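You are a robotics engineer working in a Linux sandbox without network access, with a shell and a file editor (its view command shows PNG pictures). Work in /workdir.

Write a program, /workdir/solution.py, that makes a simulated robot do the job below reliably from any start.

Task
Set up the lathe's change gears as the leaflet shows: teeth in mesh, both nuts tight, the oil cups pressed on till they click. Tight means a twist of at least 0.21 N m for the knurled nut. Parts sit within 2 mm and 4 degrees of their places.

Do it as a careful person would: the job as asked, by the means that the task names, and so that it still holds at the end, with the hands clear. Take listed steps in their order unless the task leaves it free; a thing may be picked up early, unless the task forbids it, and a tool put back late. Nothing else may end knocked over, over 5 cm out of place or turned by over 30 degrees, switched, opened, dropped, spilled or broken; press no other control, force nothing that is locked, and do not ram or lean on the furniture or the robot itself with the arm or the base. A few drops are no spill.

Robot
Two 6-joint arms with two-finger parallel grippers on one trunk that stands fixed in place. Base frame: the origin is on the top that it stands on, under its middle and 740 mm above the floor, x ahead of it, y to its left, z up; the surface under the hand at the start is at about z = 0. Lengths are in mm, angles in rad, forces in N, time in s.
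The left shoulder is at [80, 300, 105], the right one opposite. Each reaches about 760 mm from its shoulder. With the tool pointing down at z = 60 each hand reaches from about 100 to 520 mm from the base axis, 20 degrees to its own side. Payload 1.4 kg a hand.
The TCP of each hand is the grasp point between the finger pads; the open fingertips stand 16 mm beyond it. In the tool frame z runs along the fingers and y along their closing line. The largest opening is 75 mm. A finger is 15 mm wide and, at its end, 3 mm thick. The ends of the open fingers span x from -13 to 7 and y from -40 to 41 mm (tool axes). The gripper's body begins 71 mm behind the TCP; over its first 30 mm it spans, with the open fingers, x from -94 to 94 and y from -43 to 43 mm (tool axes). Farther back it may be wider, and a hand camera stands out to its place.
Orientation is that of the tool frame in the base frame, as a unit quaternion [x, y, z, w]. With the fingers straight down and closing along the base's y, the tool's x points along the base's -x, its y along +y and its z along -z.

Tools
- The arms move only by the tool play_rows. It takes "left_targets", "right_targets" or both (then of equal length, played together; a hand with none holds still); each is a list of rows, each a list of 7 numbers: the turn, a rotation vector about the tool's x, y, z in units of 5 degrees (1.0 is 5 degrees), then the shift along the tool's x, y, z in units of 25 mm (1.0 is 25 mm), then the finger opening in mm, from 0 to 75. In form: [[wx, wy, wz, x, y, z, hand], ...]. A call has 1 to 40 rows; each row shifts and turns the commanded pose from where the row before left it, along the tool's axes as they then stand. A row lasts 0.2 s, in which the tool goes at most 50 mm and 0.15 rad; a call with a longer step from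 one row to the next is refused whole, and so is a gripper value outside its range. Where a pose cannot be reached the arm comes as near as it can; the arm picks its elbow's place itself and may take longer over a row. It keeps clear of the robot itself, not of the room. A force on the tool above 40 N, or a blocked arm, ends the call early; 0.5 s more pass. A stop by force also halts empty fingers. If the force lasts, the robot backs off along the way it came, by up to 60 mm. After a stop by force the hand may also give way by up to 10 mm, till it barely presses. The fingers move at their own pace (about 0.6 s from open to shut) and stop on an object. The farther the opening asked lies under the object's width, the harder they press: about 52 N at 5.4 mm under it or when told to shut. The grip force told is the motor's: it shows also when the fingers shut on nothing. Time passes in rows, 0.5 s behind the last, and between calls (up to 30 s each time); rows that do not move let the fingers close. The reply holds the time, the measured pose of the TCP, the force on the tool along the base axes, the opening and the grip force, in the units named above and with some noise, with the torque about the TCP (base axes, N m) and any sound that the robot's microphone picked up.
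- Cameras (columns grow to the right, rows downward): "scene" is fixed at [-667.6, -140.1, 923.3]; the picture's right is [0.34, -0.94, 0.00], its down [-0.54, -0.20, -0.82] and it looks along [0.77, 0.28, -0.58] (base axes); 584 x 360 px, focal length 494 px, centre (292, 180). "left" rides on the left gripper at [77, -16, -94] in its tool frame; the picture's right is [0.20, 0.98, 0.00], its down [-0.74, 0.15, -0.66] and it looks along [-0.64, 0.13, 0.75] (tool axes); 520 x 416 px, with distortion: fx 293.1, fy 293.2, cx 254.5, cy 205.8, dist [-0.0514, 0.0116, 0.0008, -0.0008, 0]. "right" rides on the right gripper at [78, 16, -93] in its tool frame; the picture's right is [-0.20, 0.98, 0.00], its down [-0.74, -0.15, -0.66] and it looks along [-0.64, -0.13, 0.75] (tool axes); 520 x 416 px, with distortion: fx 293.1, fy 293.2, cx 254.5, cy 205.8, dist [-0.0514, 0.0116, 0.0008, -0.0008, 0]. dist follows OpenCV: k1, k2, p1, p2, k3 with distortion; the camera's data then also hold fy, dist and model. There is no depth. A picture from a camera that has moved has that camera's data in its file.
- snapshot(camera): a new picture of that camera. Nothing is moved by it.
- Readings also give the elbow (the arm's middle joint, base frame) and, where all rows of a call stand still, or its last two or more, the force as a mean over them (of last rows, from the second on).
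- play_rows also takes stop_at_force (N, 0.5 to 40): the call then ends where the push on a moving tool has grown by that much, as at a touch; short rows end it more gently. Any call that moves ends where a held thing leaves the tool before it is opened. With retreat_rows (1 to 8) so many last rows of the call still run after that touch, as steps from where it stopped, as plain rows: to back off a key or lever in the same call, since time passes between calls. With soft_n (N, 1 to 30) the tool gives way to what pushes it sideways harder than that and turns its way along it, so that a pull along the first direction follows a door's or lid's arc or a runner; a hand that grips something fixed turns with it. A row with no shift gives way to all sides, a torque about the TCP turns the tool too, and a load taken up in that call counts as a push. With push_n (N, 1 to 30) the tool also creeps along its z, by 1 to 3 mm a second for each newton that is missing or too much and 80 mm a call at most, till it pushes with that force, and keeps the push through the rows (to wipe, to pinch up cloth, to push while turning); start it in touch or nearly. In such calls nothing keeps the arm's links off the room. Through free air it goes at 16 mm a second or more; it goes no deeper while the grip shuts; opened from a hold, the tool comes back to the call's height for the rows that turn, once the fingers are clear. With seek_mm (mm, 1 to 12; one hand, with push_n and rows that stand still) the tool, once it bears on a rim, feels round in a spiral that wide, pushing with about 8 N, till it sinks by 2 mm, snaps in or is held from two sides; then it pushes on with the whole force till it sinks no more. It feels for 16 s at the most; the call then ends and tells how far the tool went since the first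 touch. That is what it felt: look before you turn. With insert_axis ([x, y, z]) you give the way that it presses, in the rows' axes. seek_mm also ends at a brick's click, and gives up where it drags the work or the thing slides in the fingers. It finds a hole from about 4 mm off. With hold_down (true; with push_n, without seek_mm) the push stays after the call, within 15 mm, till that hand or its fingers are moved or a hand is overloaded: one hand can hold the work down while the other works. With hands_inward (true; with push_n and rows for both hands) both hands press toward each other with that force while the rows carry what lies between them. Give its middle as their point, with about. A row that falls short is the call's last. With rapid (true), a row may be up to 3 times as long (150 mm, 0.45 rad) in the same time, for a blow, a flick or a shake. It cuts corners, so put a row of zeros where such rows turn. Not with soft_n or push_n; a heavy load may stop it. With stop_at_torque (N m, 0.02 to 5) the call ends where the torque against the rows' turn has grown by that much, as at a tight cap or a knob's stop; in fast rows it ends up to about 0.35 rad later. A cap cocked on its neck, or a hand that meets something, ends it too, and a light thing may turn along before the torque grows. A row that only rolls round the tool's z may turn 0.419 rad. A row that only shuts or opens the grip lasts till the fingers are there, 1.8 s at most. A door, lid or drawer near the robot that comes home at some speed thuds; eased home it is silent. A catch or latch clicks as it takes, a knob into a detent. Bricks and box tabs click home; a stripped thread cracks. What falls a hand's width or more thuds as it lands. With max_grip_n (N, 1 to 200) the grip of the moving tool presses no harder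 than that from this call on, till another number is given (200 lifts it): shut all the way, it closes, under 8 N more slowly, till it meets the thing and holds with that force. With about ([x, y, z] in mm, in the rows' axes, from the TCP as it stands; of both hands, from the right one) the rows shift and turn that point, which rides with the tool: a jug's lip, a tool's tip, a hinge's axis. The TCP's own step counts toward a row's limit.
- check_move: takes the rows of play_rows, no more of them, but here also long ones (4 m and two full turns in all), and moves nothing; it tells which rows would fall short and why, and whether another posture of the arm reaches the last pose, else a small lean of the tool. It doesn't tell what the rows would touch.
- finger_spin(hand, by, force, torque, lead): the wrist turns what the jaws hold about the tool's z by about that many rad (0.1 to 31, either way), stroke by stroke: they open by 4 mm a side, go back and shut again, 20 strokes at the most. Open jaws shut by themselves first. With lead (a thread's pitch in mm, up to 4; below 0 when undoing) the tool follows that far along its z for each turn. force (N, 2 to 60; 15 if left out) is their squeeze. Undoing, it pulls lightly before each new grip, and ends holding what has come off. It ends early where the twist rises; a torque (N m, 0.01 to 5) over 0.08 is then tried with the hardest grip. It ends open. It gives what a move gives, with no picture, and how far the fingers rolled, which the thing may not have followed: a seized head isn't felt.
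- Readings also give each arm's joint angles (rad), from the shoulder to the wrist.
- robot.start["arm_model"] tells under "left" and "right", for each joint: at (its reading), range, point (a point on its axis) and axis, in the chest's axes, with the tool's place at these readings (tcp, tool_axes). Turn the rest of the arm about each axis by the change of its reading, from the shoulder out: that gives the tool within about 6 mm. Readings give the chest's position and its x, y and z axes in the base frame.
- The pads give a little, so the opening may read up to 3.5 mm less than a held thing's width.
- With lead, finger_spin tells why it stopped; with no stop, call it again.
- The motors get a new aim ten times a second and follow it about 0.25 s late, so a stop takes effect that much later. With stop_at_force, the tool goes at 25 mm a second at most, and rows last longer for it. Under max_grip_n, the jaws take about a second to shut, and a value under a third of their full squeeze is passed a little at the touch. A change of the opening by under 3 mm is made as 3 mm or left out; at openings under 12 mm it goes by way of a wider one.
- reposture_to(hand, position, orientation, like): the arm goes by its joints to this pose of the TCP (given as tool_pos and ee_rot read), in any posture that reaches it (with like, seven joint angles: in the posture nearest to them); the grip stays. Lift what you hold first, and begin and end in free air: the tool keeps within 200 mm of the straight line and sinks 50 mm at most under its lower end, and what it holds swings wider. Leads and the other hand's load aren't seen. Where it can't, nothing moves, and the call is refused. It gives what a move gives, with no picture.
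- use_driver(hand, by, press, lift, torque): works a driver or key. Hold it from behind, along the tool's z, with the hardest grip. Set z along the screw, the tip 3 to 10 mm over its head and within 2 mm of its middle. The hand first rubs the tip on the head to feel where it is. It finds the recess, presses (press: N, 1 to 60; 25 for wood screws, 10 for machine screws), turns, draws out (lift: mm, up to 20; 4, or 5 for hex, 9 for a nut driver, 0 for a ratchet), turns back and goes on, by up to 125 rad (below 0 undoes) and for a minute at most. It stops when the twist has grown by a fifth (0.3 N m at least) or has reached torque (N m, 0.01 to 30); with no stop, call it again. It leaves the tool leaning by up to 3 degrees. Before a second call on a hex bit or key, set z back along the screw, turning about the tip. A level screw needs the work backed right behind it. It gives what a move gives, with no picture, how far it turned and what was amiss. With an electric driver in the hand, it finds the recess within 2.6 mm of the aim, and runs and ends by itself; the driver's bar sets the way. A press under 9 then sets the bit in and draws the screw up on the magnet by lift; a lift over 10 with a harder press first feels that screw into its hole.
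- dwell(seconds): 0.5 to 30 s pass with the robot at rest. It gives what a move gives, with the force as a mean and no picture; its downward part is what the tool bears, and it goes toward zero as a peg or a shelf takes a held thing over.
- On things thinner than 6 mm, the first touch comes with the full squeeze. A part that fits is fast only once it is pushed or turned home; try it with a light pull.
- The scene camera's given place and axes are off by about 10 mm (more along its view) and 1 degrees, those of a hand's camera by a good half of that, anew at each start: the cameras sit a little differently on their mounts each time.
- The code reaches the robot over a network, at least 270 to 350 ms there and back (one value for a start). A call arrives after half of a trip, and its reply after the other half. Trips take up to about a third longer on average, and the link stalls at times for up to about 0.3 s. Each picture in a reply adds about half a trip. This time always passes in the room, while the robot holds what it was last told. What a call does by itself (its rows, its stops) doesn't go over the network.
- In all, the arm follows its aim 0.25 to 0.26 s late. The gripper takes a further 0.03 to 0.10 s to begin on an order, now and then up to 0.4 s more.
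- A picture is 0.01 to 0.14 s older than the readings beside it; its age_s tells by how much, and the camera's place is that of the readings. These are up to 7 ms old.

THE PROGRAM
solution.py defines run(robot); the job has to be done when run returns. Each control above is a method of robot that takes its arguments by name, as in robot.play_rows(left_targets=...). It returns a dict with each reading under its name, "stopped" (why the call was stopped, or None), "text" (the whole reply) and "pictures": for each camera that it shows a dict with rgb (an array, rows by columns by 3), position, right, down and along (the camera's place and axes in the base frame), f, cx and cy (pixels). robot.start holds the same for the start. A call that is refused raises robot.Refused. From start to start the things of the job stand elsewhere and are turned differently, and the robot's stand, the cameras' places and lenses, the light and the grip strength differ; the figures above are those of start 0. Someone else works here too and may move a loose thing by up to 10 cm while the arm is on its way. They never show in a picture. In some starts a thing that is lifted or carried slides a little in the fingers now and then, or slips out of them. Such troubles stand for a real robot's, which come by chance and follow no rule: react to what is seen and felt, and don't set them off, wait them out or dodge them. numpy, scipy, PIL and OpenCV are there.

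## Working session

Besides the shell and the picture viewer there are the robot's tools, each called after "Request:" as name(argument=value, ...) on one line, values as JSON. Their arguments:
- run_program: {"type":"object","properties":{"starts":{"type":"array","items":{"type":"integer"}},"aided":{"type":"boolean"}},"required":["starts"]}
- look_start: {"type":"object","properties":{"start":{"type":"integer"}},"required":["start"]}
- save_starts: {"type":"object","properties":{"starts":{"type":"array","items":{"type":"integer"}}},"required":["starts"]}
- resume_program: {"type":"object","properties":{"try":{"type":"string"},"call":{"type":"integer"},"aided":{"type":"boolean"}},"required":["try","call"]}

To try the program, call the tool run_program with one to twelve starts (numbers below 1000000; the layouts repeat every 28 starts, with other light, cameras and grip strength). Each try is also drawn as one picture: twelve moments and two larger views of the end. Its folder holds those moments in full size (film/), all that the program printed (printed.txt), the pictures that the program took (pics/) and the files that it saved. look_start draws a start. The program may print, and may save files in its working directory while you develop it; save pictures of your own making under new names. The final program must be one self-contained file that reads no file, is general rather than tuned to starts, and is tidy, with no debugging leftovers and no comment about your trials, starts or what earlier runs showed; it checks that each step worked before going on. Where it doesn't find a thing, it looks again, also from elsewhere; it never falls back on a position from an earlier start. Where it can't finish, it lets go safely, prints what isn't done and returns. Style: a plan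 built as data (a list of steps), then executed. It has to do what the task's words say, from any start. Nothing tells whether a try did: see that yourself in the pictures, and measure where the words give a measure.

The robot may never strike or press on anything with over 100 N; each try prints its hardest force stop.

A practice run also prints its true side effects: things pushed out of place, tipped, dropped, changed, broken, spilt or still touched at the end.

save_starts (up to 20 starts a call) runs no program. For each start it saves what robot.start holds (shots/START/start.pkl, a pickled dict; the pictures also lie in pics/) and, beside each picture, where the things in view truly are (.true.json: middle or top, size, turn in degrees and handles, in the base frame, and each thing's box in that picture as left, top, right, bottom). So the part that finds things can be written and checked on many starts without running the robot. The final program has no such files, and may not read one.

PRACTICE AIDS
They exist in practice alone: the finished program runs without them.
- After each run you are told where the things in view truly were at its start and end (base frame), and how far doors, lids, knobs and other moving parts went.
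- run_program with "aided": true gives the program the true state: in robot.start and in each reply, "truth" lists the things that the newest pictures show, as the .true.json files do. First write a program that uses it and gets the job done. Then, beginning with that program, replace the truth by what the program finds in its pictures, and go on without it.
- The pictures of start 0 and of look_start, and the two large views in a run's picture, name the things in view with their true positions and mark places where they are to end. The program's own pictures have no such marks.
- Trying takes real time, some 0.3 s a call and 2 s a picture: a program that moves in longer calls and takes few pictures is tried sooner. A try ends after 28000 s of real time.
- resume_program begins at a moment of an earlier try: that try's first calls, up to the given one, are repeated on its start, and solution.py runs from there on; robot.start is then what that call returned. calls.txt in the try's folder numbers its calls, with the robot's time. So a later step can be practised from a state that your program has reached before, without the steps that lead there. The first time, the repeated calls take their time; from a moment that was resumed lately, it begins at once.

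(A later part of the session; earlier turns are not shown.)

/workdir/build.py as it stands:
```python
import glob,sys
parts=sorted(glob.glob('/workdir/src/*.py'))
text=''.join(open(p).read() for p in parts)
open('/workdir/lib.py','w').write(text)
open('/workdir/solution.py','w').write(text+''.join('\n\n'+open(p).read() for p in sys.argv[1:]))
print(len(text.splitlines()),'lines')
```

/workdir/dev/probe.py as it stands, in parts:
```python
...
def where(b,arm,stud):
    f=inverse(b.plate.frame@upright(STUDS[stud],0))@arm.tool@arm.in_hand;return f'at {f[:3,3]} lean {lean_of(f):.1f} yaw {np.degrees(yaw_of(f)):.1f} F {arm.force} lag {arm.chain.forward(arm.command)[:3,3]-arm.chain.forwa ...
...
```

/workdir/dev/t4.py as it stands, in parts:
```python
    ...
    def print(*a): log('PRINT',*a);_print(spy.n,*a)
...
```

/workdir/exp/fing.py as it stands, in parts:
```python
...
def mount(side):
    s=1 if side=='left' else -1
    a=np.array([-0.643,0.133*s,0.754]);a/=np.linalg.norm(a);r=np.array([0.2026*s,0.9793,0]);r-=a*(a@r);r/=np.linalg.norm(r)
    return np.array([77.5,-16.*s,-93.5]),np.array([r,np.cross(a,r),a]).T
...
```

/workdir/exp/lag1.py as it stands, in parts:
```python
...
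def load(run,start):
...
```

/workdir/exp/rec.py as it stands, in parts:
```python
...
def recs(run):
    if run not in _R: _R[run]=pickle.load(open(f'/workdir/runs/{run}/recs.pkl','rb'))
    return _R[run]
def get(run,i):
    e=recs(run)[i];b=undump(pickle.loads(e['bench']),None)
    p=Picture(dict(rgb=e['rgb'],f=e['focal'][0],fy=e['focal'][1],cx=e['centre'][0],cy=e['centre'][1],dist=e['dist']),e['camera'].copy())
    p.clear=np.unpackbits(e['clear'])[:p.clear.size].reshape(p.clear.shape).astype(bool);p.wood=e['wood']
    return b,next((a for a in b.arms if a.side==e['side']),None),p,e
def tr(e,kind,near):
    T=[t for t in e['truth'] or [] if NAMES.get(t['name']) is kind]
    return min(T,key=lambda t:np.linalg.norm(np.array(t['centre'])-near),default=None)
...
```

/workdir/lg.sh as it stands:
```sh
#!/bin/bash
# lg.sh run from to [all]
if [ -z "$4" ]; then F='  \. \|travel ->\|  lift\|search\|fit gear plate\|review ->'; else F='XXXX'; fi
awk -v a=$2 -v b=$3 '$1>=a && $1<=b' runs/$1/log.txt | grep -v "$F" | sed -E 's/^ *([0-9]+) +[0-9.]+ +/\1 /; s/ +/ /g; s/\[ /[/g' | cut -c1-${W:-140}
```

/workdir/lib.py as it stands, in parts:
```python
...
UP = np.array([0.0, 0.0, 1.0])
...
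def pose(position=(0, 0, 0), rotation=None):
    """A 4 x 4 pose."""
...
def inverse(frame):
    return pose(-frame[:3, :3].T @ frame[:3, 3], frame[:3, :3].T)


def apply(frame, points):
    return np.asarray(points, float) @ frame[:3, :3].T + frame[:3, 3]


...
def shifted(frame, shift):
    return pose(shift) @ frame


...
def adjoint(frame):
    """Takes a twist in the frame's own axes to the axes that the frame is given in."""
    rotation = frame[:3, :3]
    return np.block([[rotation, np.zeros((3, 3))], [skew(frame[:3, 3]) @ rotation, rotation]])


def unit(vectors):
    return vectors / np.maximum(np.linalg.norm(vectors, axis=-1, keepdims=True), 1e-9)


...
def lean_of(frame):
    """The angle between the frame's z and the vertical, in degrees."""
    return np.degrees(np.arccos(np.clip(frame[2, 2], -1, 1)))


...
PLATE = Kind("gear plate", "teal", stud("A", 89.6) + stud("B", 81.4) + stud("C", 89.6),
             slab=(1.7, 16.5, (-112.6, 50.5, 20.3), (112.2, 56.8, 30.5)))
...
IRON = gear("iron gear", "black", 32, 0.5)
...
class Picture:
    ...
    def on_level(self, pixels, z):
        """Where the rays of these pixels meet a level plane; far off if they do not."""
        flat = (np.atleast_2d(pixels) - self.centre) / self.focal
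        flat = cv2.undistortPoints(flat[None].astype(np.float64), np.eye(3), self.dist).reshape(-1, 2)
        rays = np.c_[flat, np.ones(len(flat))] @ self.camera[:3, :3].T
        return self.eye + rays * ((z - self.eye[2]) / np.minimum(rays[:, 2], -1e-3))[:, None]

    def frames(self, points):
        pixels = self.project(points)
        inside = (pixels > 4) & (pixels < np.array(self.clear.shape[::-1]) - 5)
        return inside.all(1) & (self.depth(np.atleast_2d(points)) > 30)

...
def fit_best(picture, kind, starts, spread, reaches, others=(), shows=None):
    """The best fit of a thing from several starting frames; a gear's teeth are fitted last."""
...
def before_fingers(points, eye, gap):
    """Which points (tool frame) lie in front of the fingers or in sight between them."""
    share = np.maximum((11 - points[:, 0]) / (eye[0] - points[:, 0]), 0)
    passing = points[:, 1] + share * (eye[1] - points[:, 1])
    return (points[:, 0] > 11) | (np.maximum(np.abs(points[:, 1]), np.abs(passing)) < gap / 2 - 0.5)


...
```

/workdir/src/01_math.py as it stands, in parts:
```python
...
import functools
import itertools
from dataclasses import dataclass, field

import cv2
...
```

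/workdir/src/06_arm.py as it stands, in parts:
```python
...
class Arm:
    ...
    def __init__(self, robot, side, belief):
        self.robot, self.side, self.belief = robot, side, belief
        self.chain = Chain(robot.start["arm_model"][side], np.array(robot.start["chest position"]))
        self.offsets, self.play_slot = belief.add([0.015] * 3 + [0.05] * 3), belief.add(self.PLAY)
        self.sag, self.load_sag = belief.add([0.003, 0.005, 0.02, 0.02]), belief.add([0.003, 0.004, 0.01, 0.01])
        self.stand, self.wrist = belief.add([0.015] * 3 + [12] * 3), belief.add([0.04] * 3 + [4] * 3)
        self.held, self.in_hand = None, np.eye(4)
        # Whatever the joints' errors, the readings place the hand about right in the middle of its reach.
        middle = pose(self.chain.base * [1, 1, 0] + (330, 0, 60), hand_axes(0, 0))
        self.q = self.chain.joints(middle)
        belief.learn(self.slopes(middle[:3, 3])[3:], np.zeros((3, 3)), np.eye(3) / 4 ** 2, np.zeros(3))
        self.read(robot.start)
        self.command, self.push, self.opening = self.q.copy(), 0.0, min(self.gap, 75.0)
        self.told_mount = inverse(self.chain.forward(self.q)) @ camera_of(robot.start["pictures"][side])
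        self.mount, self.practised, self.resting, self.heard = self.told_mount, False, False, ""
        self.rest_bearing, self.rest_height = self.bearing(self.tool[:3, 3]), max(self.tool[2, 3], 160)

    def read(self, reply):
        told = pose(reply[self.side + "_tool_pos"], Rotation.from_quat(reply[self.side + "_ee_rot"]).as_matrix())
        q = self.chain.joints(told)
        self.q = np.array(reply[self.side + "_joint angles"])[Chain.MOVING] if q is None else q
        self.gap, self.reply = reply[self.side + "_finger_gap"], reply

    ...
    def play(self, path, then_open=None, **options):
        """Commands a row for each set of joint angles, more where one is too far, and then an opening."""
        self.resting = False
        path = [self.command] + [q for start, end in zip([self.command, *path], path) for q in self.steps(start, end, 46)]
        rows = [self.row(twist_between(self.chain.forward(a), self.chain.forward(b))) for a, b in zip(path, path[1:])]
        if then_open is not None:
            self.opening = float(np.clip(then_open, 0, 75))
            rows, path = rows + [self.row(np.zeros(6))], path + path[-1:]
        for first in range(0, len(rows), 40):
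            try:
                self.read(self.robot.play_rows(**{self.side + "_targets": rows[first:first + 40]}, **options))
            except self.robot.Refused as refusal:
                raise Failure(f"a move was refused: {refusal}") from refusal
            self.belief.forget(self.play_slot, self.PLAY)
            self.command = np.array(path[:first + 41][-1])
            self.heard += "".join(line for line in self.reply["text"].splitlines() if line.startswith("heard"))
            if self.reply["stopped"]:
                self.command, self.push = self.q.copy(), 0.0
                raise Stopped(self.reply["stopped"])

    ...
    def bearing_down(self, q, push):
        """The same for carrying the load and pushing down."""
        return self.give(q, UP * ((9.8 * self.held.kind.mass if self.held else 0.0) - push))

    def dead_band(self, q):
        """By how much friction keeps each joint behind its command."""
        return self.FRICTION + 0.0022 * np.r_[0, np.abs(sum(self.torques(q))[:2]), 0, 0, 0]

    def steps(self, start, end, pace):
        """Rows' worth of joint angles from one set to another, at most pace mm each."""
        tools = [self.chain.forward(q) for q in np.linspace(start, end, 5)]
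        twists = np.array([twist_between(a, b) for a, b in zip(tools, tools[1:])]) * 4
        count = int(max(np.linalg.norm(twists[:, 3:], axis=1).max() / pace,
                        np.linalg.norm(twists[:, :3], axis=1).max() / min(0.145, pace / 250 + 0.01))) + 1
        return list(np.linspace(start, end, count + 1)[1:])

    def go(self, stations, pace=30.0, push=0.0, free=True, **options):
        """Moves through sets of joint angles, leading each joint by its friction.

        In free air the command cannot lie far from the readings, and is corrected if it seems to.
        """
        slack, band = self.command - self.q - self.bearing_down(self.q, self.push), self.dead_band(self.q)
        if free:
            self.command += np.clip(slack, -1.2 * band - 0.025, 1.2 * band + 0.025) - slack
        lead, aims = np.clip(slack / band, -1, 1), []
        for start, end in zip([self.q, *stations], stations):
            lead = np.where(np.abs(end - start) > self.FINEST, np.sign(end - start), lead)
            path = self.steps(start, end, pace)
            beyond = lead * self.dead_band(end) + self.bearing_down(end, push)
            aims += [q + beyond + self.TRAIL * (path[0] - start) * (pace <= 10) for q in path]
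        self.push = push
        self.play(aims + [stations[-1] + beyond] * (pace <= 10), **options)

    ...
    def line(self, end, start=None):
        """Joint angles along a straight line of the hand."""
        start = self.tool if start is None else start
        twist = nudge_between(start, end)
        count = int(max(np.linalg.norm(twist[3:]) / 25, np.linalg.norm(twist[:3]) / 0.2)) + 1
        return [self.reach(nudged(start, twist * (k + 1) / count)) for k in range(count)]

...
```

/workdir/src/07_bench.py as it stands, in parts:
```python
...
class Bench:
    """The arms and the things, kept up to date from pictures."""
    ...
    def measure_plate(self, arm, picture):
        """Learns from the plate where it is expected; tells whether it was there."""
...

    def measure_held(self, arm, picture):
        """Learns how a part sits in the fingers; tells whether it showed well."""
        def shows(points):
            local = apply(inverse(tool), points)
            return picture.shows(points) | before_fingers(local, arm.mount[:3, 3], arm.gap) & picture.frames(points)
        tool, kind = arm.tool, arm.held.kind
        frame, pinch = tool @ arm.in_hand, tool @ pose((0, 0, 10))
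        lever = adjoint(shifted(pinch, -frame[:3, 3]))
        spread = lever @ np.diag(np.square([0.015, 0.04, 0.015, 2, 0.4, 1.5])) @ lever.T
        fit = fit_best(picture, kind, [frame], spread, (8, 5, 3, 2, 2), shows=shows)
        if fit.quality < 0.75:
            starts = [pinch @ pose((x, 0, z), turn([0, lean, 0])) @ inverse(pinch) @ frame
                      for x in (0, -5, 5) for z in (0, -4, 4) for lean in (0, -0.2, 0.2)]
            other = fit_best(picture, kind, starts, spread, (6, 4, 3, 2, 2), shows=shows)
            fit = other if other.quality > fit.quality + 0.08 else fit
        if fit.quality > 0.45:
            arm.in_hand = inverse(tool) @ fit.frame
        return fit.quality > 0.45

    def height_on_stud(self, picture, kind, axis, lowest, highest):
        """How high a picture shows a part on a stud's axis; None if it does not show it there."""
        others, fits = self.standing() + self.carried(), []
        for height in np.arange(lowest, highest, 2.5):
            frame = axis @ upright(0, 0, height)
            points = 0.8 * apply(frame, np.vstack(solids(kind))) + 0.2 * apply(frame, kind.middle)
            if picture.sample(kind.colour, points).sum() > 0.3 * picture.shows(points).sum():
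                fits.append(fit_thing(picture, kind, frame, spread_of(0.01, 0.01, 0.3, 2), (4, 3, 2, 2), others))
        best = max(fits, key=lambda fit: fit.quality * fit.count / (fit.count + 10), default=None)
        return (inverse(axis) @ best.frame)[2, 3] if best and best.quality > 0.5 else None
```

```bash
cd /workdir; python - <<'E'
p='src/06_arm.py';s=open(p).read()
s=s.replace("for q in self.steps(start, end, 46)]","\n                                 for q in self.steps(start, end, 48, 0.147)]").replace("path], path) \n","path], path)\n")
s=s.replace('''    def steps(self, start, end, pace):
        """Rows' worth of joint angles from one set to another, at most pace mm each."""''','''    def steps(self, start, end, pace, swing):
        """Rows' worth of joint angles from one set to another, each at most pace mm and swing rad."""''')
s=s.replace('''        count = int(max(np.linalg.norm(twists[:, 3:], axis=1).max() / pace,
                        np.linalg.norm(twists[:, :3], axis=1).max() / min(0.145, pace / 250 + 0.01))) + 1
''','''        count = int(np.linalg.norm(twists.reshape(-1, 2, 3) / [[swing], [pace]], axis=2).max()) + 1
''')
s=s.replace("path = self.steps(start, end, pace)","path = self.steps(start, end, pace, min(0.14, pace / 120))")
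s=s.replace("lead, aims = np.clip(slack / band, -1, 1), []","lead, aims, exact = np.clip(slack / band, -1, 1), [], pace < 25")
s=s.replace("* (pace <= 10) for q in path]","* exact for q in path]").replace("[stations[-1] + beyond] * (pace <= 10)","[stations[-1] + beyond] * exact")
open(p,'w').write(s)
E
sed -n 138,232p src/06_arm.py
```

```text
    def row(self, twist):
        return [float(value) for value in np.r_[twist[:3] / np.radians(5), twist[3:] / 25, self.opening]]

    def play(self, path, then_open=None, **options):
        """Commands a row for each set of joint angles, more where one is too far, and then an opening."""
        self.resting = False
        path = [self.command] + [q for start, end in zip([self.command, *path], path)
                                 for q in self.steps(start, end, 48, 0.147)]
        rows = [self.row(twist_between(self.chain.forward(a), self.chain.forward(b))) for a, b in zip(path, path[1:])]
        if then_open is not None:
            self.opening = float(np.clip(then_open, 0, 75))
            rows, path = rows + [self.row(np.zeros(6))], path + path[-1:]
        for first in range(0, len(rows), 40):
            try:
                self.read(self.robot.play_rows(**{self.side + "_targets": rows[first:first + 40]}, **options))
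            except self.robot.Refused as refusal:
                raise Failure(f"a move was refused: {refusal}") from refusal
            self.belief.forget(self.play_slot, self.PLAY)
            self.command = np.array(path[:first + 41][-1])
            self.heard += "".join(line for line in self.reply["text"].splitlines() if line.startswith("heard"))
            if self.reply["stopped"]:
                self.command, self.push = self.q.copy(), 0.0
                raise Stopped(self.reply["stopped"])

    def give(self, q, force):
        """How far the soft joints must be sent beyond q to press with a force (N, base axes)."""
        tool, points, axes = self.chain.links(q)
        return np.cross(axes, tool[:3, 3] - points) @ force / 1000 / self.STIFFNESS

    def bearing_down(self, q, push):
        """The same for carrying the load and pushing down."""
        return self.give(q, UP * ((9.8 * self.held.kind.mass if self.held else 0.0) - push))

    def dead_band(self, q):
        """By how much friction keeps each joint behind its command."""
        return self.FRICTION + 0.0022 * np.r_[0, np.abs(sum(self.torques(q))[:2]), 0, 0, 0]

    def steps(self, start, end, pace, swing):
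        """Rows' worth of joint angles from one set to another, each at most pace mm and swing rad."""
        tools = [self.chain.forward(q) for q in np.linspace(start, end, 5)]
        twists = np.array([twist_between(a, b) for a, b in zip(tools, tools[1:])]) * 4
        count = int(np.linalg.norm(twists.reshape(-1, 2, 3) / [[swing], [pace]], axis=2).max()) + 1
        return list(np.linspace(start, end, count + 1)[1:])

    def go(self, stations, pace=30.0, push=0.0, free=True, **options):
        """Moves through sets of joint angles, leading each joint by its friction.

        In free air the command cannot lie far from the readings, and is corrected if it seems to.
        """
        slack, band = self.command - self.q - self.bearing_down(self.q, self.push), self.dead_band(self.q)
        if free:
            self.command += np.clip(slack, -1.2 * band - 0.025, 1.2 * band + 0.025) - slack
        lead, aims, exact = np.clip(slack / band, -1, 1), [], pace < 25
        for start, end in zip([self.q, *stations], stations):
            lead = np.where(np.abs(end - start) > self.FINEST, np.sign(end - start), lead)
            path = self.steps(start, end, pace, min(0.14, pace / 120))
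            beyond = lead * self.dead_band(end) + self.bearing_down(end, push)
            aims += [q + beyond + self.TRAIL * (path[0] - start) * exact for q in path]
        self.push = push
        self.play(aims + [stations[-1] + beyond] * exact, **options)

    def within_reach(self, tool, margin=0.03):
        """The readings for a pose, or None if it is too near the arm's limits."""
        q = self.joints_for(tool)
        return q if self.chain.margin(q) >= margin else None

    def reach(self, tool):
        q = self.within_reach(tool, 0.0)
        if q is None:
            raise Failure(f"the {self.side} hand cannot reach {np.round(tool[:3, 3])}")
        return q

    def line(self, end, start=None):
        """Joint angles along a straight line of the hand."""
        start = self.tool if start is None else start
        twist = nudge_between(start, end)
        count = int(max(np.linalg.norm(twist[3:]) / 25, np.linalg.norm(twist[:3]) / 0.2)) + 1
        return [self.reach(nudged(start, twist * (k + 1) / count)) for k in range(count)]

    def settle(self, tool, within, height_within):
        """Nudges the hand until it stands at a pose, urging on the joints that stick."""
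        urge = np.zeros(6)
        for attempt in range(5):
            miss = nudge_between(self.tool_at(self.q), tool) * [30, 30, 15, 1, 1, within / height_within]
            if np.linalg.norm(miss) < within * (1 + 0.15 * attempt):
                break
            before, goal = self.q, self.reach(tool)
            self.go([goal + urge], pace=6.0)
            stuck = (np.abs(self.q - before) < 0.3 * np.abs(goal - before)) & (np.abs(goal - self.q) > self.FINEST)
            urge = stuck * (urge + 0.15 * self.dead_band(goal) * np.sign(goal - before))

    def holds(self, kind):
        """Whether the fingers are shut on something as wide as this kind."""
        return self.opening == 0 and -4 < self.gap - kind.grip[0] < 2.5
```

```bash
cd /workdir; W=150 ./lg.sh 044_start3 398 452 a | grep "^[0-9]* \. \|tighten" | sed -E 's/\{.(max_grip_n|then_open|stop_at_torque).: /{/' | awk 'NR<10 || NR>36'; grep -c . runs/044_start3/printed.txt; cat runs/044_start3/printed.txt | head -20
```

```text
398 . 1 l [427.7 225.1 129.4] h-0.00 t-0.25 gap 30.8 F[6.5 -0.7 2.6] tz -0.01 
399 . 2 l [428. 225. 121.1] h-0.00 t-0.25 gap 30.8 F[5.1 -0.2 1.2] tz 0.00 
400 . 3 l [427.2 225.2 111.1] h-0.00 t-0.26 gap 30.8 F[6.2 -1.3 3.9] tz 0.06 
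401 . 2 {25} l [427.2 225.1 110.9] h-0.12 t-0.26 gap 31.0 F[-2. 0.9 -0.9] tz 0.07 
402 . 11 {0.3} l [431.1 226.4 110.6] h-1.54 t-0.25 gap 31.0 F[-5.3 0.2 -2.8] tz 0.08 
403 . 1 {46.2} l [431.3 227.5 110.4] h-1.55 t-0.25 gap 46.0 F[2. -0.1 0. ] tz -0.04 
404 . 24 {0} l [429.5 223.1 115.8] h1.59 t-0.25 gap 31.0 F[-1.6 0.9 0.2] tz -0.04 
405 . 2 {25} l [429.2 222.5 115.4] h1.47 t-0.25 gap 31.0 F[3.8 -0.5 9. ] tz 0.10 
406 . 24 {0.3} l [431.1 225. 114.2] h-1.63 t-0.26 gap 30.8 F[-4.8 0.8 -0.2] tz 0.09 
434 . 25 {0.3} l [431.8 225.6 109.3] h-1.68 t-0.24 gap 31.0 F[-5.7 1.9 0.8] tz 0.06 
435 . 1 {46.2} l [433.1 225.3 111.4] h-1.69 t-0.24 gap 46.0 F[-2.1 0.5 -0.7] tz -0.02 
436 . 27 {0} l [430.2 221.7 110.2] h1.71 t-0.25 gap 30.5 F[-4.4 0.9 -0.5] tz -0.03 
437 . 2 {25} l [429.7 222.2 109.9] h1.59 t-0.25 gap 30.5 F[4.5 -1.4 5.7] tz 0.07 
438 . 25 {0.3} l [432.2 225.9 108.8] h-1.65 t-0.24 gap 30.5 F[-5.4 1.8 0.1] tz 0.06 
439 . 1 {46.2} l [434.9 225.2 112.8] h-1.66 t-0.24 gap 46.5 F[-4.1 1.1 -0.6] tz -0.05 
440 . 27 {0} l [430.7 222.1 109.4] h1.74 t-0.24 gap 31.0 F[-6.3 1.1 0.4] tz -0.01 
441 . 2 {25} l [430.4 222.2 109.2] h1.62 t-0.24 gap 31.0 F[2.8 -0.8 4.8] tz 0.09 
442 . 25 {0.3} l [432.3 226.3 107.7] h-1.62 t-0.24 gap 31.0 F[-5.3 1.1 -0.5] tz 0.11 
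443 . 1 {46.2} l [435.8 225.6 112.4] h-1.64 t-0.24 gap 46.0 F[-5.7 0.8 -1.9] tz -0.03 
444 . 27 {0} l [430.2 219.3 108. ] h1.78 t-0.24 gap 30.5 F[-6.1 1.8 0.2] tz -0.06 
445 . 2 {25} l [430.3 221.2 107.7] h1.66 t-0.24 gap 30.5 F[4.3 -1.5 6. ] tz 0.07 
446 . 26 {0.3} l [430.9 226.1 106.7] h-1.04 t-0.24 gap 31.2 F[4. 0.7 2.3] tz -0.19 stopped in row 23 (left hand): the torque grew by
446 tighten 
447 . 5 l [430.7 226.3 106.6] h-1.12 t-0.24 gap 31.0 F[3.6 -1.9 2.8] tz 0.35 
447 tighten -> True h 86.5 xy [-1.3 1.1] lean 0.2 yaw 2.20 push 0.0
448 . 1 {45.2} l [429.9 226.2 106.6] h-1.05 t-0.24 gap 45.0 F[2.8 0.1 1.6] tz 0.00 
449 . 4 l [432.8 225.9 141.3] h-1.04 t-0.25 gap 45.0 F[-6. 1.4 -3.5] tz -0.03 
450 . 1 l [430. 225.8 141.9] h-1.04 t-0.25 gap 45.0 F[-4.9 0.4 -2.8] tz -0.02 
452 . 17 l [209.7 275.3 60.1] h0.67 t-0.21 gap 55.0 F[0. -0.1 2. ] tz -0.01 
5
268 Trouble: the fiber gear slipped out of the fingers.
359 Trouble: the washer sticks 4 mm above its seat.
525 Trouble: the left hand cannot reach [433. 224. 129.].
622 Trouble: the oil cup sticks 3 mm above its seat.
645 All done.
```

```bash
cd /workdir; python - <<'E'
p='src/06_arm.py';s=open(p).read()
a=s.index('    def go(self');b=s.index('    def within_reach')
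s=s[:a]+'''    def go(self, stations, pace=30.0, push=0.0, free=True, **options):
        """Moves through sets of joint angles, leading each joint by its friction; free tells that nothing is touched."""
        lead, aims, exact = np.zeros(6), [], pace < 25
        for start, end in zip([self.q, *stations], stations):
            lead = np.where(np.abs(end - start) > self.FINEST, np.sign(end - start), lead)
            path = self.steps(start, end, pace, min(0.14, pace / 120))
            beyond = lead * self.dead_band(end) + self.bearing_down(end, push)
            aims += [q + beyond + self.TRAIL * (path[0] - start) * exact for q in path]
        self.push = push
        self.play(aims + [stations[-1] + beyond], **options)
        if free:
            self.track_command(stations[-1] - self.q, lead, exact)

    def track_command(self, shortfall, lead, exact):
        """What friction does not explain of a shortfall shows that the command is not where it was thought to be."""
        doubt = (np.where(lead, 0.35, 1.3) * self.dead_band(self.q) + 0.003) * (1 if exact else 2.5)
        self.command -= shortfall - np.clip(shortfall, -doubt, doubt) * (1 - 0.3 * np.abs(lead) * exact)

'''+s[b:]
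s=s.replace("urge = stuck * (urge + 0.15 * self.dead_band(goal) * np.sign(goal - before))","urge = stuck * (urge + (0.1 * self.dead_band(goal) + 0.001) * np.sign(goal - before))")
s=s.replace('''self.heard += "".join(line for line in self.reply["text"].splitlines() if line.startswith("heard"))''','''self.clicks += len(re.findall("heard.*(snap|click)", self.reply["text"]))''')
s=s.replace('''self.mount, self.practised, self.resting, self.heard = self.told_mount, False, False, ""''','''self.mount, self.practised, self.resting, self.clicks = self.told_mount, False, False, 0''')
open(p,'w').write(s)
p='src/01_math.py';s=open(p).read()
s=s.replace("import itertools\nfrom dataclasses import dataclass, field","import itertools\nimport re\nfrom dataclasses import dataclass")
open(p,'w').write(s)
E
grep -h -o "heard.*" runs/044_start*/log.txt | sort | uniq -c; python - <<'E'
import pickle
c=pickle.load(open('/workdir/runs/044_start3/calls.pkl','rb'))
print(c[445][2]['text'][:900]); print(c[445][2]['left_ee_rot'],c[445][2]['left_tool_pos'],c[445][2]['left_joint angles'])
E
cat exp/t_held2.py; cat exp/rec.py
```

```text
      5 heard: snap
time: 861.8
left_tool_pos: [431.1, 227.1, 103.4]
left_ee_rot: [0.584, 0.802, -0.091, 0.084]
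left_wrist_force: [4.0, 0.7, 2.3]
left_torque: [-0.05, 0.07, -0.19]
left_finger_gap: 31.2
left_grasp_force: 25.5
left_joint angles: [0.188, 0.424, 0.0, 1.374, 1.267, 1.333, -1.061]
left_elbow: [186.1, 276.0, 346.1]
right_tool_pos: [204.5, -299.8, 178.3]
right_ee_rot: [-0.002, 0.981, 0.01, 0.192]
right_wrist_force: [-1.3, -0.6, 0.8]
right_torque: [-0.01, 0.01, -0.02]
right_finger_gap: 42.0
right_grasp_force: 0.0
right_joint angles: [-0.023, -0.637, 0.0, 2.04, 1.351, 1.545, -0.019]
right_elbow: [-76.9, -296.7, 317.1]
left joints allow a turn about the tool's z of: [1.047, -3.142]
chest position: [-0.0, -0.0, 105.0]
chest axes: [[1.0, -0.0001, 0.0], [0.0001, 1.0, 0.0], [0.0, 0.0, 1.0]]
stopped in row 23 (left hand): the torque grew by the amount asked; the commanded pose is now the measured one
[0.584, 0.802, -0.091, 0.084] [431.1, 227.1, 103.4] [0.188, 0.424, 0.0, 1.374, 1.267, 1.333, -1.061]
from rec import *
S=pickle.load(open('held.pkl','rb'));out={}
for run,i,name,e0 in S:
    b,arm,p,e=get(run,i);k=arm.held.kind;tool=arm.tool
    e0=np.zeros(3) if e0 is None else e0*[1,0,1]
    f=tool@pose(-e0)@arm.in_hand;sight=unit(apply(f,k.middle)-p.eye)
    def shows(P): return p.shows(P)|before_fingers(apply(inverse(tool),P),arm.mount[:3,3],arm.gap)&p.frames(P)
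    sp=spread_of(.012,.012,1.2,1.2);sp[3:,3:]-=np.outer(sight,sight)*1.4
    f=fit_best(p,k,[f],sp,(6,4,3,2,2),shows=shows).frame
    D=np.arange(-10,11,2.);Q=[fit_thing(p,k,shifted(f,sight*d),sp,(3,2,2),teeth=True,shows=shows).quality for d in D]
    Q=np.convolve(np.pad(Q,1,'edge'),[.25,.5,.25],'valid')
    out.setdefault(name,[]).append(f"{D[Q.argmax()]:.0f}({Q[5]:.2f}/{Q.max():.2f})")
for k,v in out.items(): print(k,' '.join(v))
import sys;sys.path.insert(0,'/workdir')
import lib
from lib import *
exec(open('/workdir/dev/common.py').read())
_R={}
def recs(run):
    if run not in _R: _R[run]=pickle.load(open(f'/workdir/runs/{run}/recs.pkl','rb'))
    return _R[run]
def get(run,i):
    e=recs(run)[i];b=undump(pickle.loads(e['bench']),None)
    p=Picture(dict(rgb=e['rgb'],f=e['focal'][0],fy=e['focal'][1],cx=e['centre'][0],cy=e['centre'][1],dist=e['dist']),e['camera'].copy())
    p.clear=np.unpackbits(e['clear'])[:p.clear.size].reshape(p.clear.shape).astype(bool);p.wood=e['wood']
    return b,next((a for a in b.arms if a.side==e['side']),None),p,e
def tr(e,kind,near):
    T=[t for t in e['truth'] or [] if NAMES.get(t['name']) is kind]
    return min(T,key=lambda t:np.linalg.norm(np.array(t['centre'])-near),default=None)
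if __name__=='__main__':
    ims=[]
    for a in sys.argv[2:]:
        run,i=a.split(':');b,arm,p,e=get(run,int(i))
        ims.append(overlay(p,[s for s in b.shapes() if s[0] not in(MAST,LEAFLET)]+b.carried() if sys.argv[1]=='o' else [],sc=1.25,text=a))
    sheet(ims,'/workdir/view/r.png',min(len(ims),2 if len(ims)<5 else 3))
```

```bash
cd /workdir; cat exp/mk_held.py exp/t_held.py
```

```text
from rec import *
S=[]
for run in sys.argv[1:]:
  for i,e in enumerate(recs(run)):
    b,arm,p,e=get(run,i)
    if not arm or not arm.held: continue
    k=arm.held.kind;b.measure_plate(arm,p);f0=arm.tool@arm.in_hand;t=tr(e,k,f0[:3,3]);tp=tr(e,PLATE,f0[:3,3])
    off=(b.plate.frame[:3,3]-tp['centre'])*[1,1,0] if tp else np.zeros(3);h=14 if k is IRON else k.height/2
    e0=(apply(f0,UP*h)-t['centre']-off)@arm.tool[:3,:3] if t else np.zeros(3)+99
    S.append((run,i,k.name,e0 if np.linalg.norm(e0)<20 else None))
pickle.dump(S,open('held.pkl','wb'));print(len(S))
from rec import *
import sys
for run in sys.argv[1:]:
  print('--',run)
  for i,e in enumerate(recs(run)):
    b,arm,p,e=get(run,i)
    if not arm or not arm.held: continue
    k=arm.held.kind;f0=arm.tool@arm.in_hand;t=tr(e,k,f0[:3,3]);tp=tr(e,PLATE,f0[:3,3])
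    if not t: print(i,k.name,'no truth');continue
    ok=b.measure_held(arm,p);b.measure_plate(arm,p);f1=arm.tool@arm.in_hand;f0=f1@inverse(arm.in_hand)@get(run,i)[1].in_hand
    off=(b.plate.frame[:3,3]-tp['centre'])*[1,1,0] if tp else np.zeros(3);h=14 if k is IRON else k.height/2
    R=arm.tool[:3,:3]
    e0,e1=((apply(f,UP*h)-t['centre']-off)@R for f in(f0,f1))
    flag='  <<' if np.linalg.norm(e1)>2 else ('  slid' if np.linalg.norm(e0)>3 else '')
    if flag or abs(t.get('tilt',0))>3: print(i,k.name[:6],ok,'prior',e0,'post',e1,f"lean {lean_of(f0):.1f} {lean_of(f1):.1f} true {t.get('tilt')}",flag)
```

```bash
cd /workdir; python - <<'E'
p='src/07_bench.py';s=open(p).read()
a=s.index('    def measure_held');b=s.index('    def height_on_stud')
s=s[:a]+'''    def measure_held(self, arm, picture):
        """Learns how a part sits in the fingers. Returns how far it has slid in them; None if it does not show well."""
        def shows(points):
            local = apply(inverse(tool), points)
            return picture.shows(points) | before_fingers(local, arm.mount[:3, 3], arm.gap) & picture.frames(points)
        tool, kind = arm.tool, arm.held.kind
        frame, pads = tool @ arm.in_hand, tool[:3, 1]
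        lever = adjoint(shifted(tool @ pose((0, 0, 10)), -frame[:3, 3]))
        spread = lever @ np.diag(np.square([0.008, 0.012, 0.008, 2 if kind.slab else 0.8, 0.4, 0.6])) @ lever.T
        fit = fit_best(picture, kind, [frame], spread, (6, 4, 3, 2, 2), shows=shows)
        if fit.quality < 0.85:
            across = unit(np.cross(pads, apply(frame, kind.middle) - picture.eye))
            starts = [shifted(frame, across * aside + np.cross(across, pads) * deeper)
                      for aside in np.arange(-12, 13, 3) for deeper in (0, -5, 5)]
            other = fit_best(picture, kind, starts, spread, (6, 4, 3, 2, 2), shows=shows)
            moved = abs((other.frame - fit.frame)[:3, 3] @ across) > 2
            fit = other if other.quality > fit.quality + (0.08 if moved else 0.2) else fit
        if fit.quality < 0.45:
            return None
        arm.in_hand = inverse(tool) @ fit.frame
        return np.linalg.norm((fit.frame - frame)[:3, 3])

'''+s[b:]
open(p,'w').write(s)
E
python build.py >/dev/null; cd exp; cat > t_held.py <<'E'
from rec import *
import sys,time
for run in sys.argv[1:]:
  print('--',run)
  for i,e in enumerate(recs(run)):
    b,arm,p,e=get(run,i)
    if not arm or not arm.held: continue
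    k=arm.held.kind;f0=arm.tool@arm.in_hand;t=tr(e,k,f0[:3,3]);tp=tr(e,PLATE,f0[:3,3]);t0=time.time()
    Q=[];fb=fit_best
    def spy(*a,**kk): r=fb(*a,**kk);Q.append(round(r.quality,2));return r
    lib.fit_best=spy
    ok=lib.Bench.measure_held(b,arm,p);t0=time.time()-t0;lib.fit_best=fb
    b.measure_plate(arm,p);f1=arm.tool@arm.in_hand;f0=f1@inverse(arm.in_hand)@get(run,i)[1].in_hand
    if not t or np.linalg.norm(t['centre']-f0[:3,3])>45: print(i,k.name,'no truth',ok and round(ok,1),Q);continue
    off=(b.plate.frame[:3,3]-tp['centre'])*[1,1,0] if tp else np.zeros(3);h=14 if k is IRON else k.height/2
    R=arm.tool[:3,:3]
    e0,e1=((apply(f,UP*h)-t['centre']-off)@R for f in(f0,f1))
    flag='  <<' if np.linalg.norm(e1)>2 else ('  slid' if np.linalg.norm(e0)>3 else '')
    if flag or ok is None or ok>2.5: print(i,k.name[:6],ok and round(ok,1),Q,'prior',e0,'post',e1,f"lean {lean_of(f0):.1f} {lean_of(f1):.1f} t {t0:.1f}",flag)
E
python t_held.py 044_start1 044_start2 044_start3 044_start5 | sed 's/np.float64//g'
```

```text
-- 044_start1
41 brass  5.1 [(0.66), (0.87)] prior [ 0.2  0.5 -3. ] post [-1.3  0.8  1.7] lean 1.4 1.0 t 0.2   <<
48 tie ba 4.1 [(0.38), (0.71)] prior [-4.7 -0.7 -0.5] post [-0.7 -0.6  0.3] lean 1.1 1.0 t 0.3   slid
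49 tie ba 1.5 [(0.65), (0.72)] prior [-2.1 -0.1 -2.3] post [-0.8 -0.2 -1.6] lean 0.8 0.8 t 0.3   slid
69 oil cup no truth 0.2 [(0.65), (0.61)]
72 oil cup no truth 0.5 [(0.6), (0.6)]
-- 044_start2
23 bushin 1.0 [(0.64), (0.68)] prior [ 4.2  1.1 -1.9] post [ 3.1  0.9 -2.4] lean 0.7 1.0 t 0.2   <<
41 iron g 1.2 [(0.75), (0.59)] prior [-0.1  4.9 -0.9] post [ 0.1  4.6 -2. ] lean 1.2 1.3 t 0.2   <<
46 spacer 1.0 [(0.78), (0.8)] prior [0.8 0.8 2.6] post [0.7 1.1 1.6] lean 1.0 1.0 t 0.2   <<
54 brass  2.5 [(0.52), (0.65)] prior [3.7 0.1 0.8] post [ 1.3  0.1 -0.1] lean 1.2 1.1 t 0.3   slid
73 washer 0.3 [(0.48), (0.65)] prior [ 1.1  1.6 -0.9] post [ 0.8  1.7 -1. ] lean 0.2 0.2 t 0.1   <<
81 knurle 0.8 [(0.65), (0.69)] prior [ 2.2  1.  -0.7] post [ 1.5  1.2 -1.2] lean 0.6 0.7 t 0.2   <<
-- 044_start3
60 tie ba 2.6 [(0.77), (0.8)] prior [-3.8  0.9  1. ] post [-1.3  0.9  0.6] lean 1.3 1.2 t 0.3   slid
75 oil cup no truth 0.3 [(0.65), (0.65)]
76 oil cup no truth 0.3 [(0.71), (0.71)]
81 oil cup no truth 0.8 [(0.79), (0.81)]
84 oil cup no truth 0.1 [(0.7), (0.7)]
-- 044_start5
25 bushin 0.4 [(0.62), (0.63)] prior [ 1.2  1.2 -0.9] post [ 1.2  1.2 -1.2] lean 1.0 1.4 t 0.2   <<
46 brass  6.9 [(0.42), (0.73)] prior [-0.5  0.5 -7. ] post [-0.2  0.5 -0.1] lean 1.2 1.0 t 0.3   slid
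53 fiber  0.8 [(0.69), (0.5)] prior [-2.4  1.3  1.6] post [-1.6  1.5  1.9] lean 1.7 1.8 t 0.2   <<
73 knurle 9.7 [(0.21), (0.66)] prior [11.3  0.6 -2.1] post [ 1.6  0.6 -2. ] lean 1.0 0.8 t 0.1   <<
```

```bash
cd /workdir; for s in 1 2 3 5; do awk '/===== tie bar/{f=1} /===== washer A/{f=0} f' runs/044_start$s/log.txt | awk '/line_up $/{g=1} /line_up ->/{g=0} g' | grep "fit \|FAILS" | sed -E 's/^ *([0-9]+) +[0-9.]+ +/\1 /; s/ +/ /g' | cut -c1-80; echo; done; python exp/rec.py o 044_start1:48 044_start3:60
```

```text
334 fit tie bar q 0.38 n 117 [379.5 150. 111. ] lean 1.3
334 fit tie bar q 0.75 n 116 [375.5 146.5 109.9] lean 1.6
334 fit gear plate q 1.00 n 37 [371.8 143.2 0.1] lean 0.2
334 fit gear plate q 0.15 n 34 [394.5 6.2 0.6] lean 0.1
334 line_up FAILS the tie bar could not be lined up with the stud
337 fit tie bar q 0.73 n 116 [375. 150. 112.9] lean 1.3
337 fit tie bar q 0.73 n 109 [371.3 146. 117.1] lean 1.1
337 fit gear plate q 1.00 n 41 [372. 144.9 0.3] lean 0.1

399 fit tie bar q 0.74 n 117 [371.4 165. 107.3] lean 1.8
399 fit tie bar q 0.78 n 117 [371.9 165.7 106.6] lean 1.9
399 fit gear plate q 1.00 n 34 [367.2 155.2 -0.4] lean 0.2
399 fit gear plate q 0.11 n 55 [379.2 29.2 -0.4] lean 0.2
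399 line_up FAILS the tie bar could not be lined up with the stud
402 fit tie bar q 0.70 n 117 [369.8 160.2 114.6] lean 0.8
402 fit tie bar q 0.80 n 117 [370.3 160.9 114. ] lean 0.8
402 fit gear plate q 1.00 n 41 [366.5 155. -0.5] lean 0.1

320 fit tie bar q 0.80 n 119 [381.9 178.4 113.8] lean 1.2
320 fit gear plate q 1.00 n 44 [379.9 175.1 -0.2] lean 0.1

606 fit tie bar q 0.81 n 115 [388.4 195.4 116.5] lean 1.1
606 fit gear plate q 1.00 n 42 [385.2 190.3 0.5] lean 0.1
```

View /workdir/view/r.png

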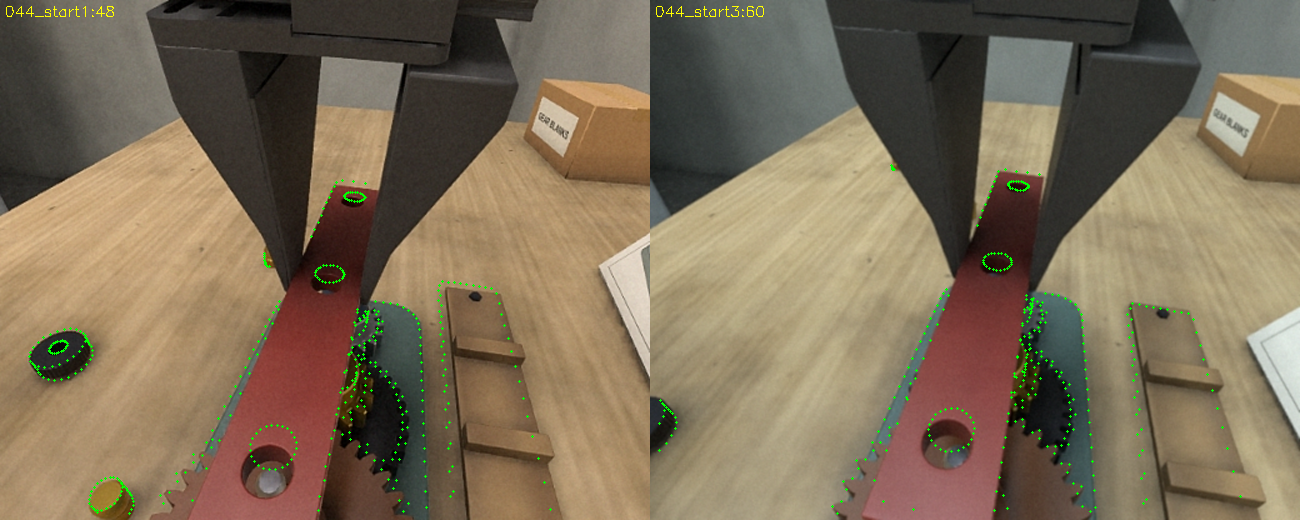

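```bash
cd /workdir; for s in 1 2 3 5; do grep "inspect ->" runs/044_start$s/log.txt | sed -E 's/.*inspect -> ([0-9.None]+) seat ([0-9.]+).*/\1 \2/' | awk '{ if ($1=="None") printf "None(%s) ",$2; else printf "%.1f(%s) ",$1-$2,$2}'; echo; done
```

```text
-0.4(18.5) -0.4(18.5) -0.9(18.5) 1.3(21.7) -1.0(21.7) -1.2(21.7) 0.1(45.4) -0.2(45.4) -0.8(45.4) 0.9(70.0) -0.9(78.0) -0.1(78.0) -0.9(82.0) -0.9(82.0) -1.2(82.0) -0.9(82.0) -1.3(82.0) 0.3(97.2) 1.7(83.0) -0.2(83.0) 
-0.4(18.5) -0.9(18.5) -0.5(18.5) 0.1(21.7) -0.4(21.7) 0.7(21.7) -0.2(45.4) -0.5(45.4) -0.8(45.4) -0.1(70.0) 0.8(78.0) -0.4(78.0) -0.4(82.0) -0.5(82.0) -0.5(82.0) -0.4(82.0) 
-0.6(18.5) 0.1(18.5) -1.0(18.5) -1.2(21.7) 0.0(21.7) -0.3(21.7) 0.2(45.4) -1.2(45.4) -0.7(45.4) -0.5(70.0) 0.0(78.0) -0.3(78.0) -0.4(82.0) -0.9(82.0) 0.1(97.2) 0.2(83.0) 0.9(97.2) 0.2(97.2) 
-0.8(18.5) -1.8(18.5) -0.3(18.5) 0.3(21.7) 0.6(21.7) -0.7(21.7) -1.3(45.4) -0.2(45.4) -1.0(45.4) 0.0(70.0) -0.5(78.0) 0.7(78.0) -0.4(82.0) 
```

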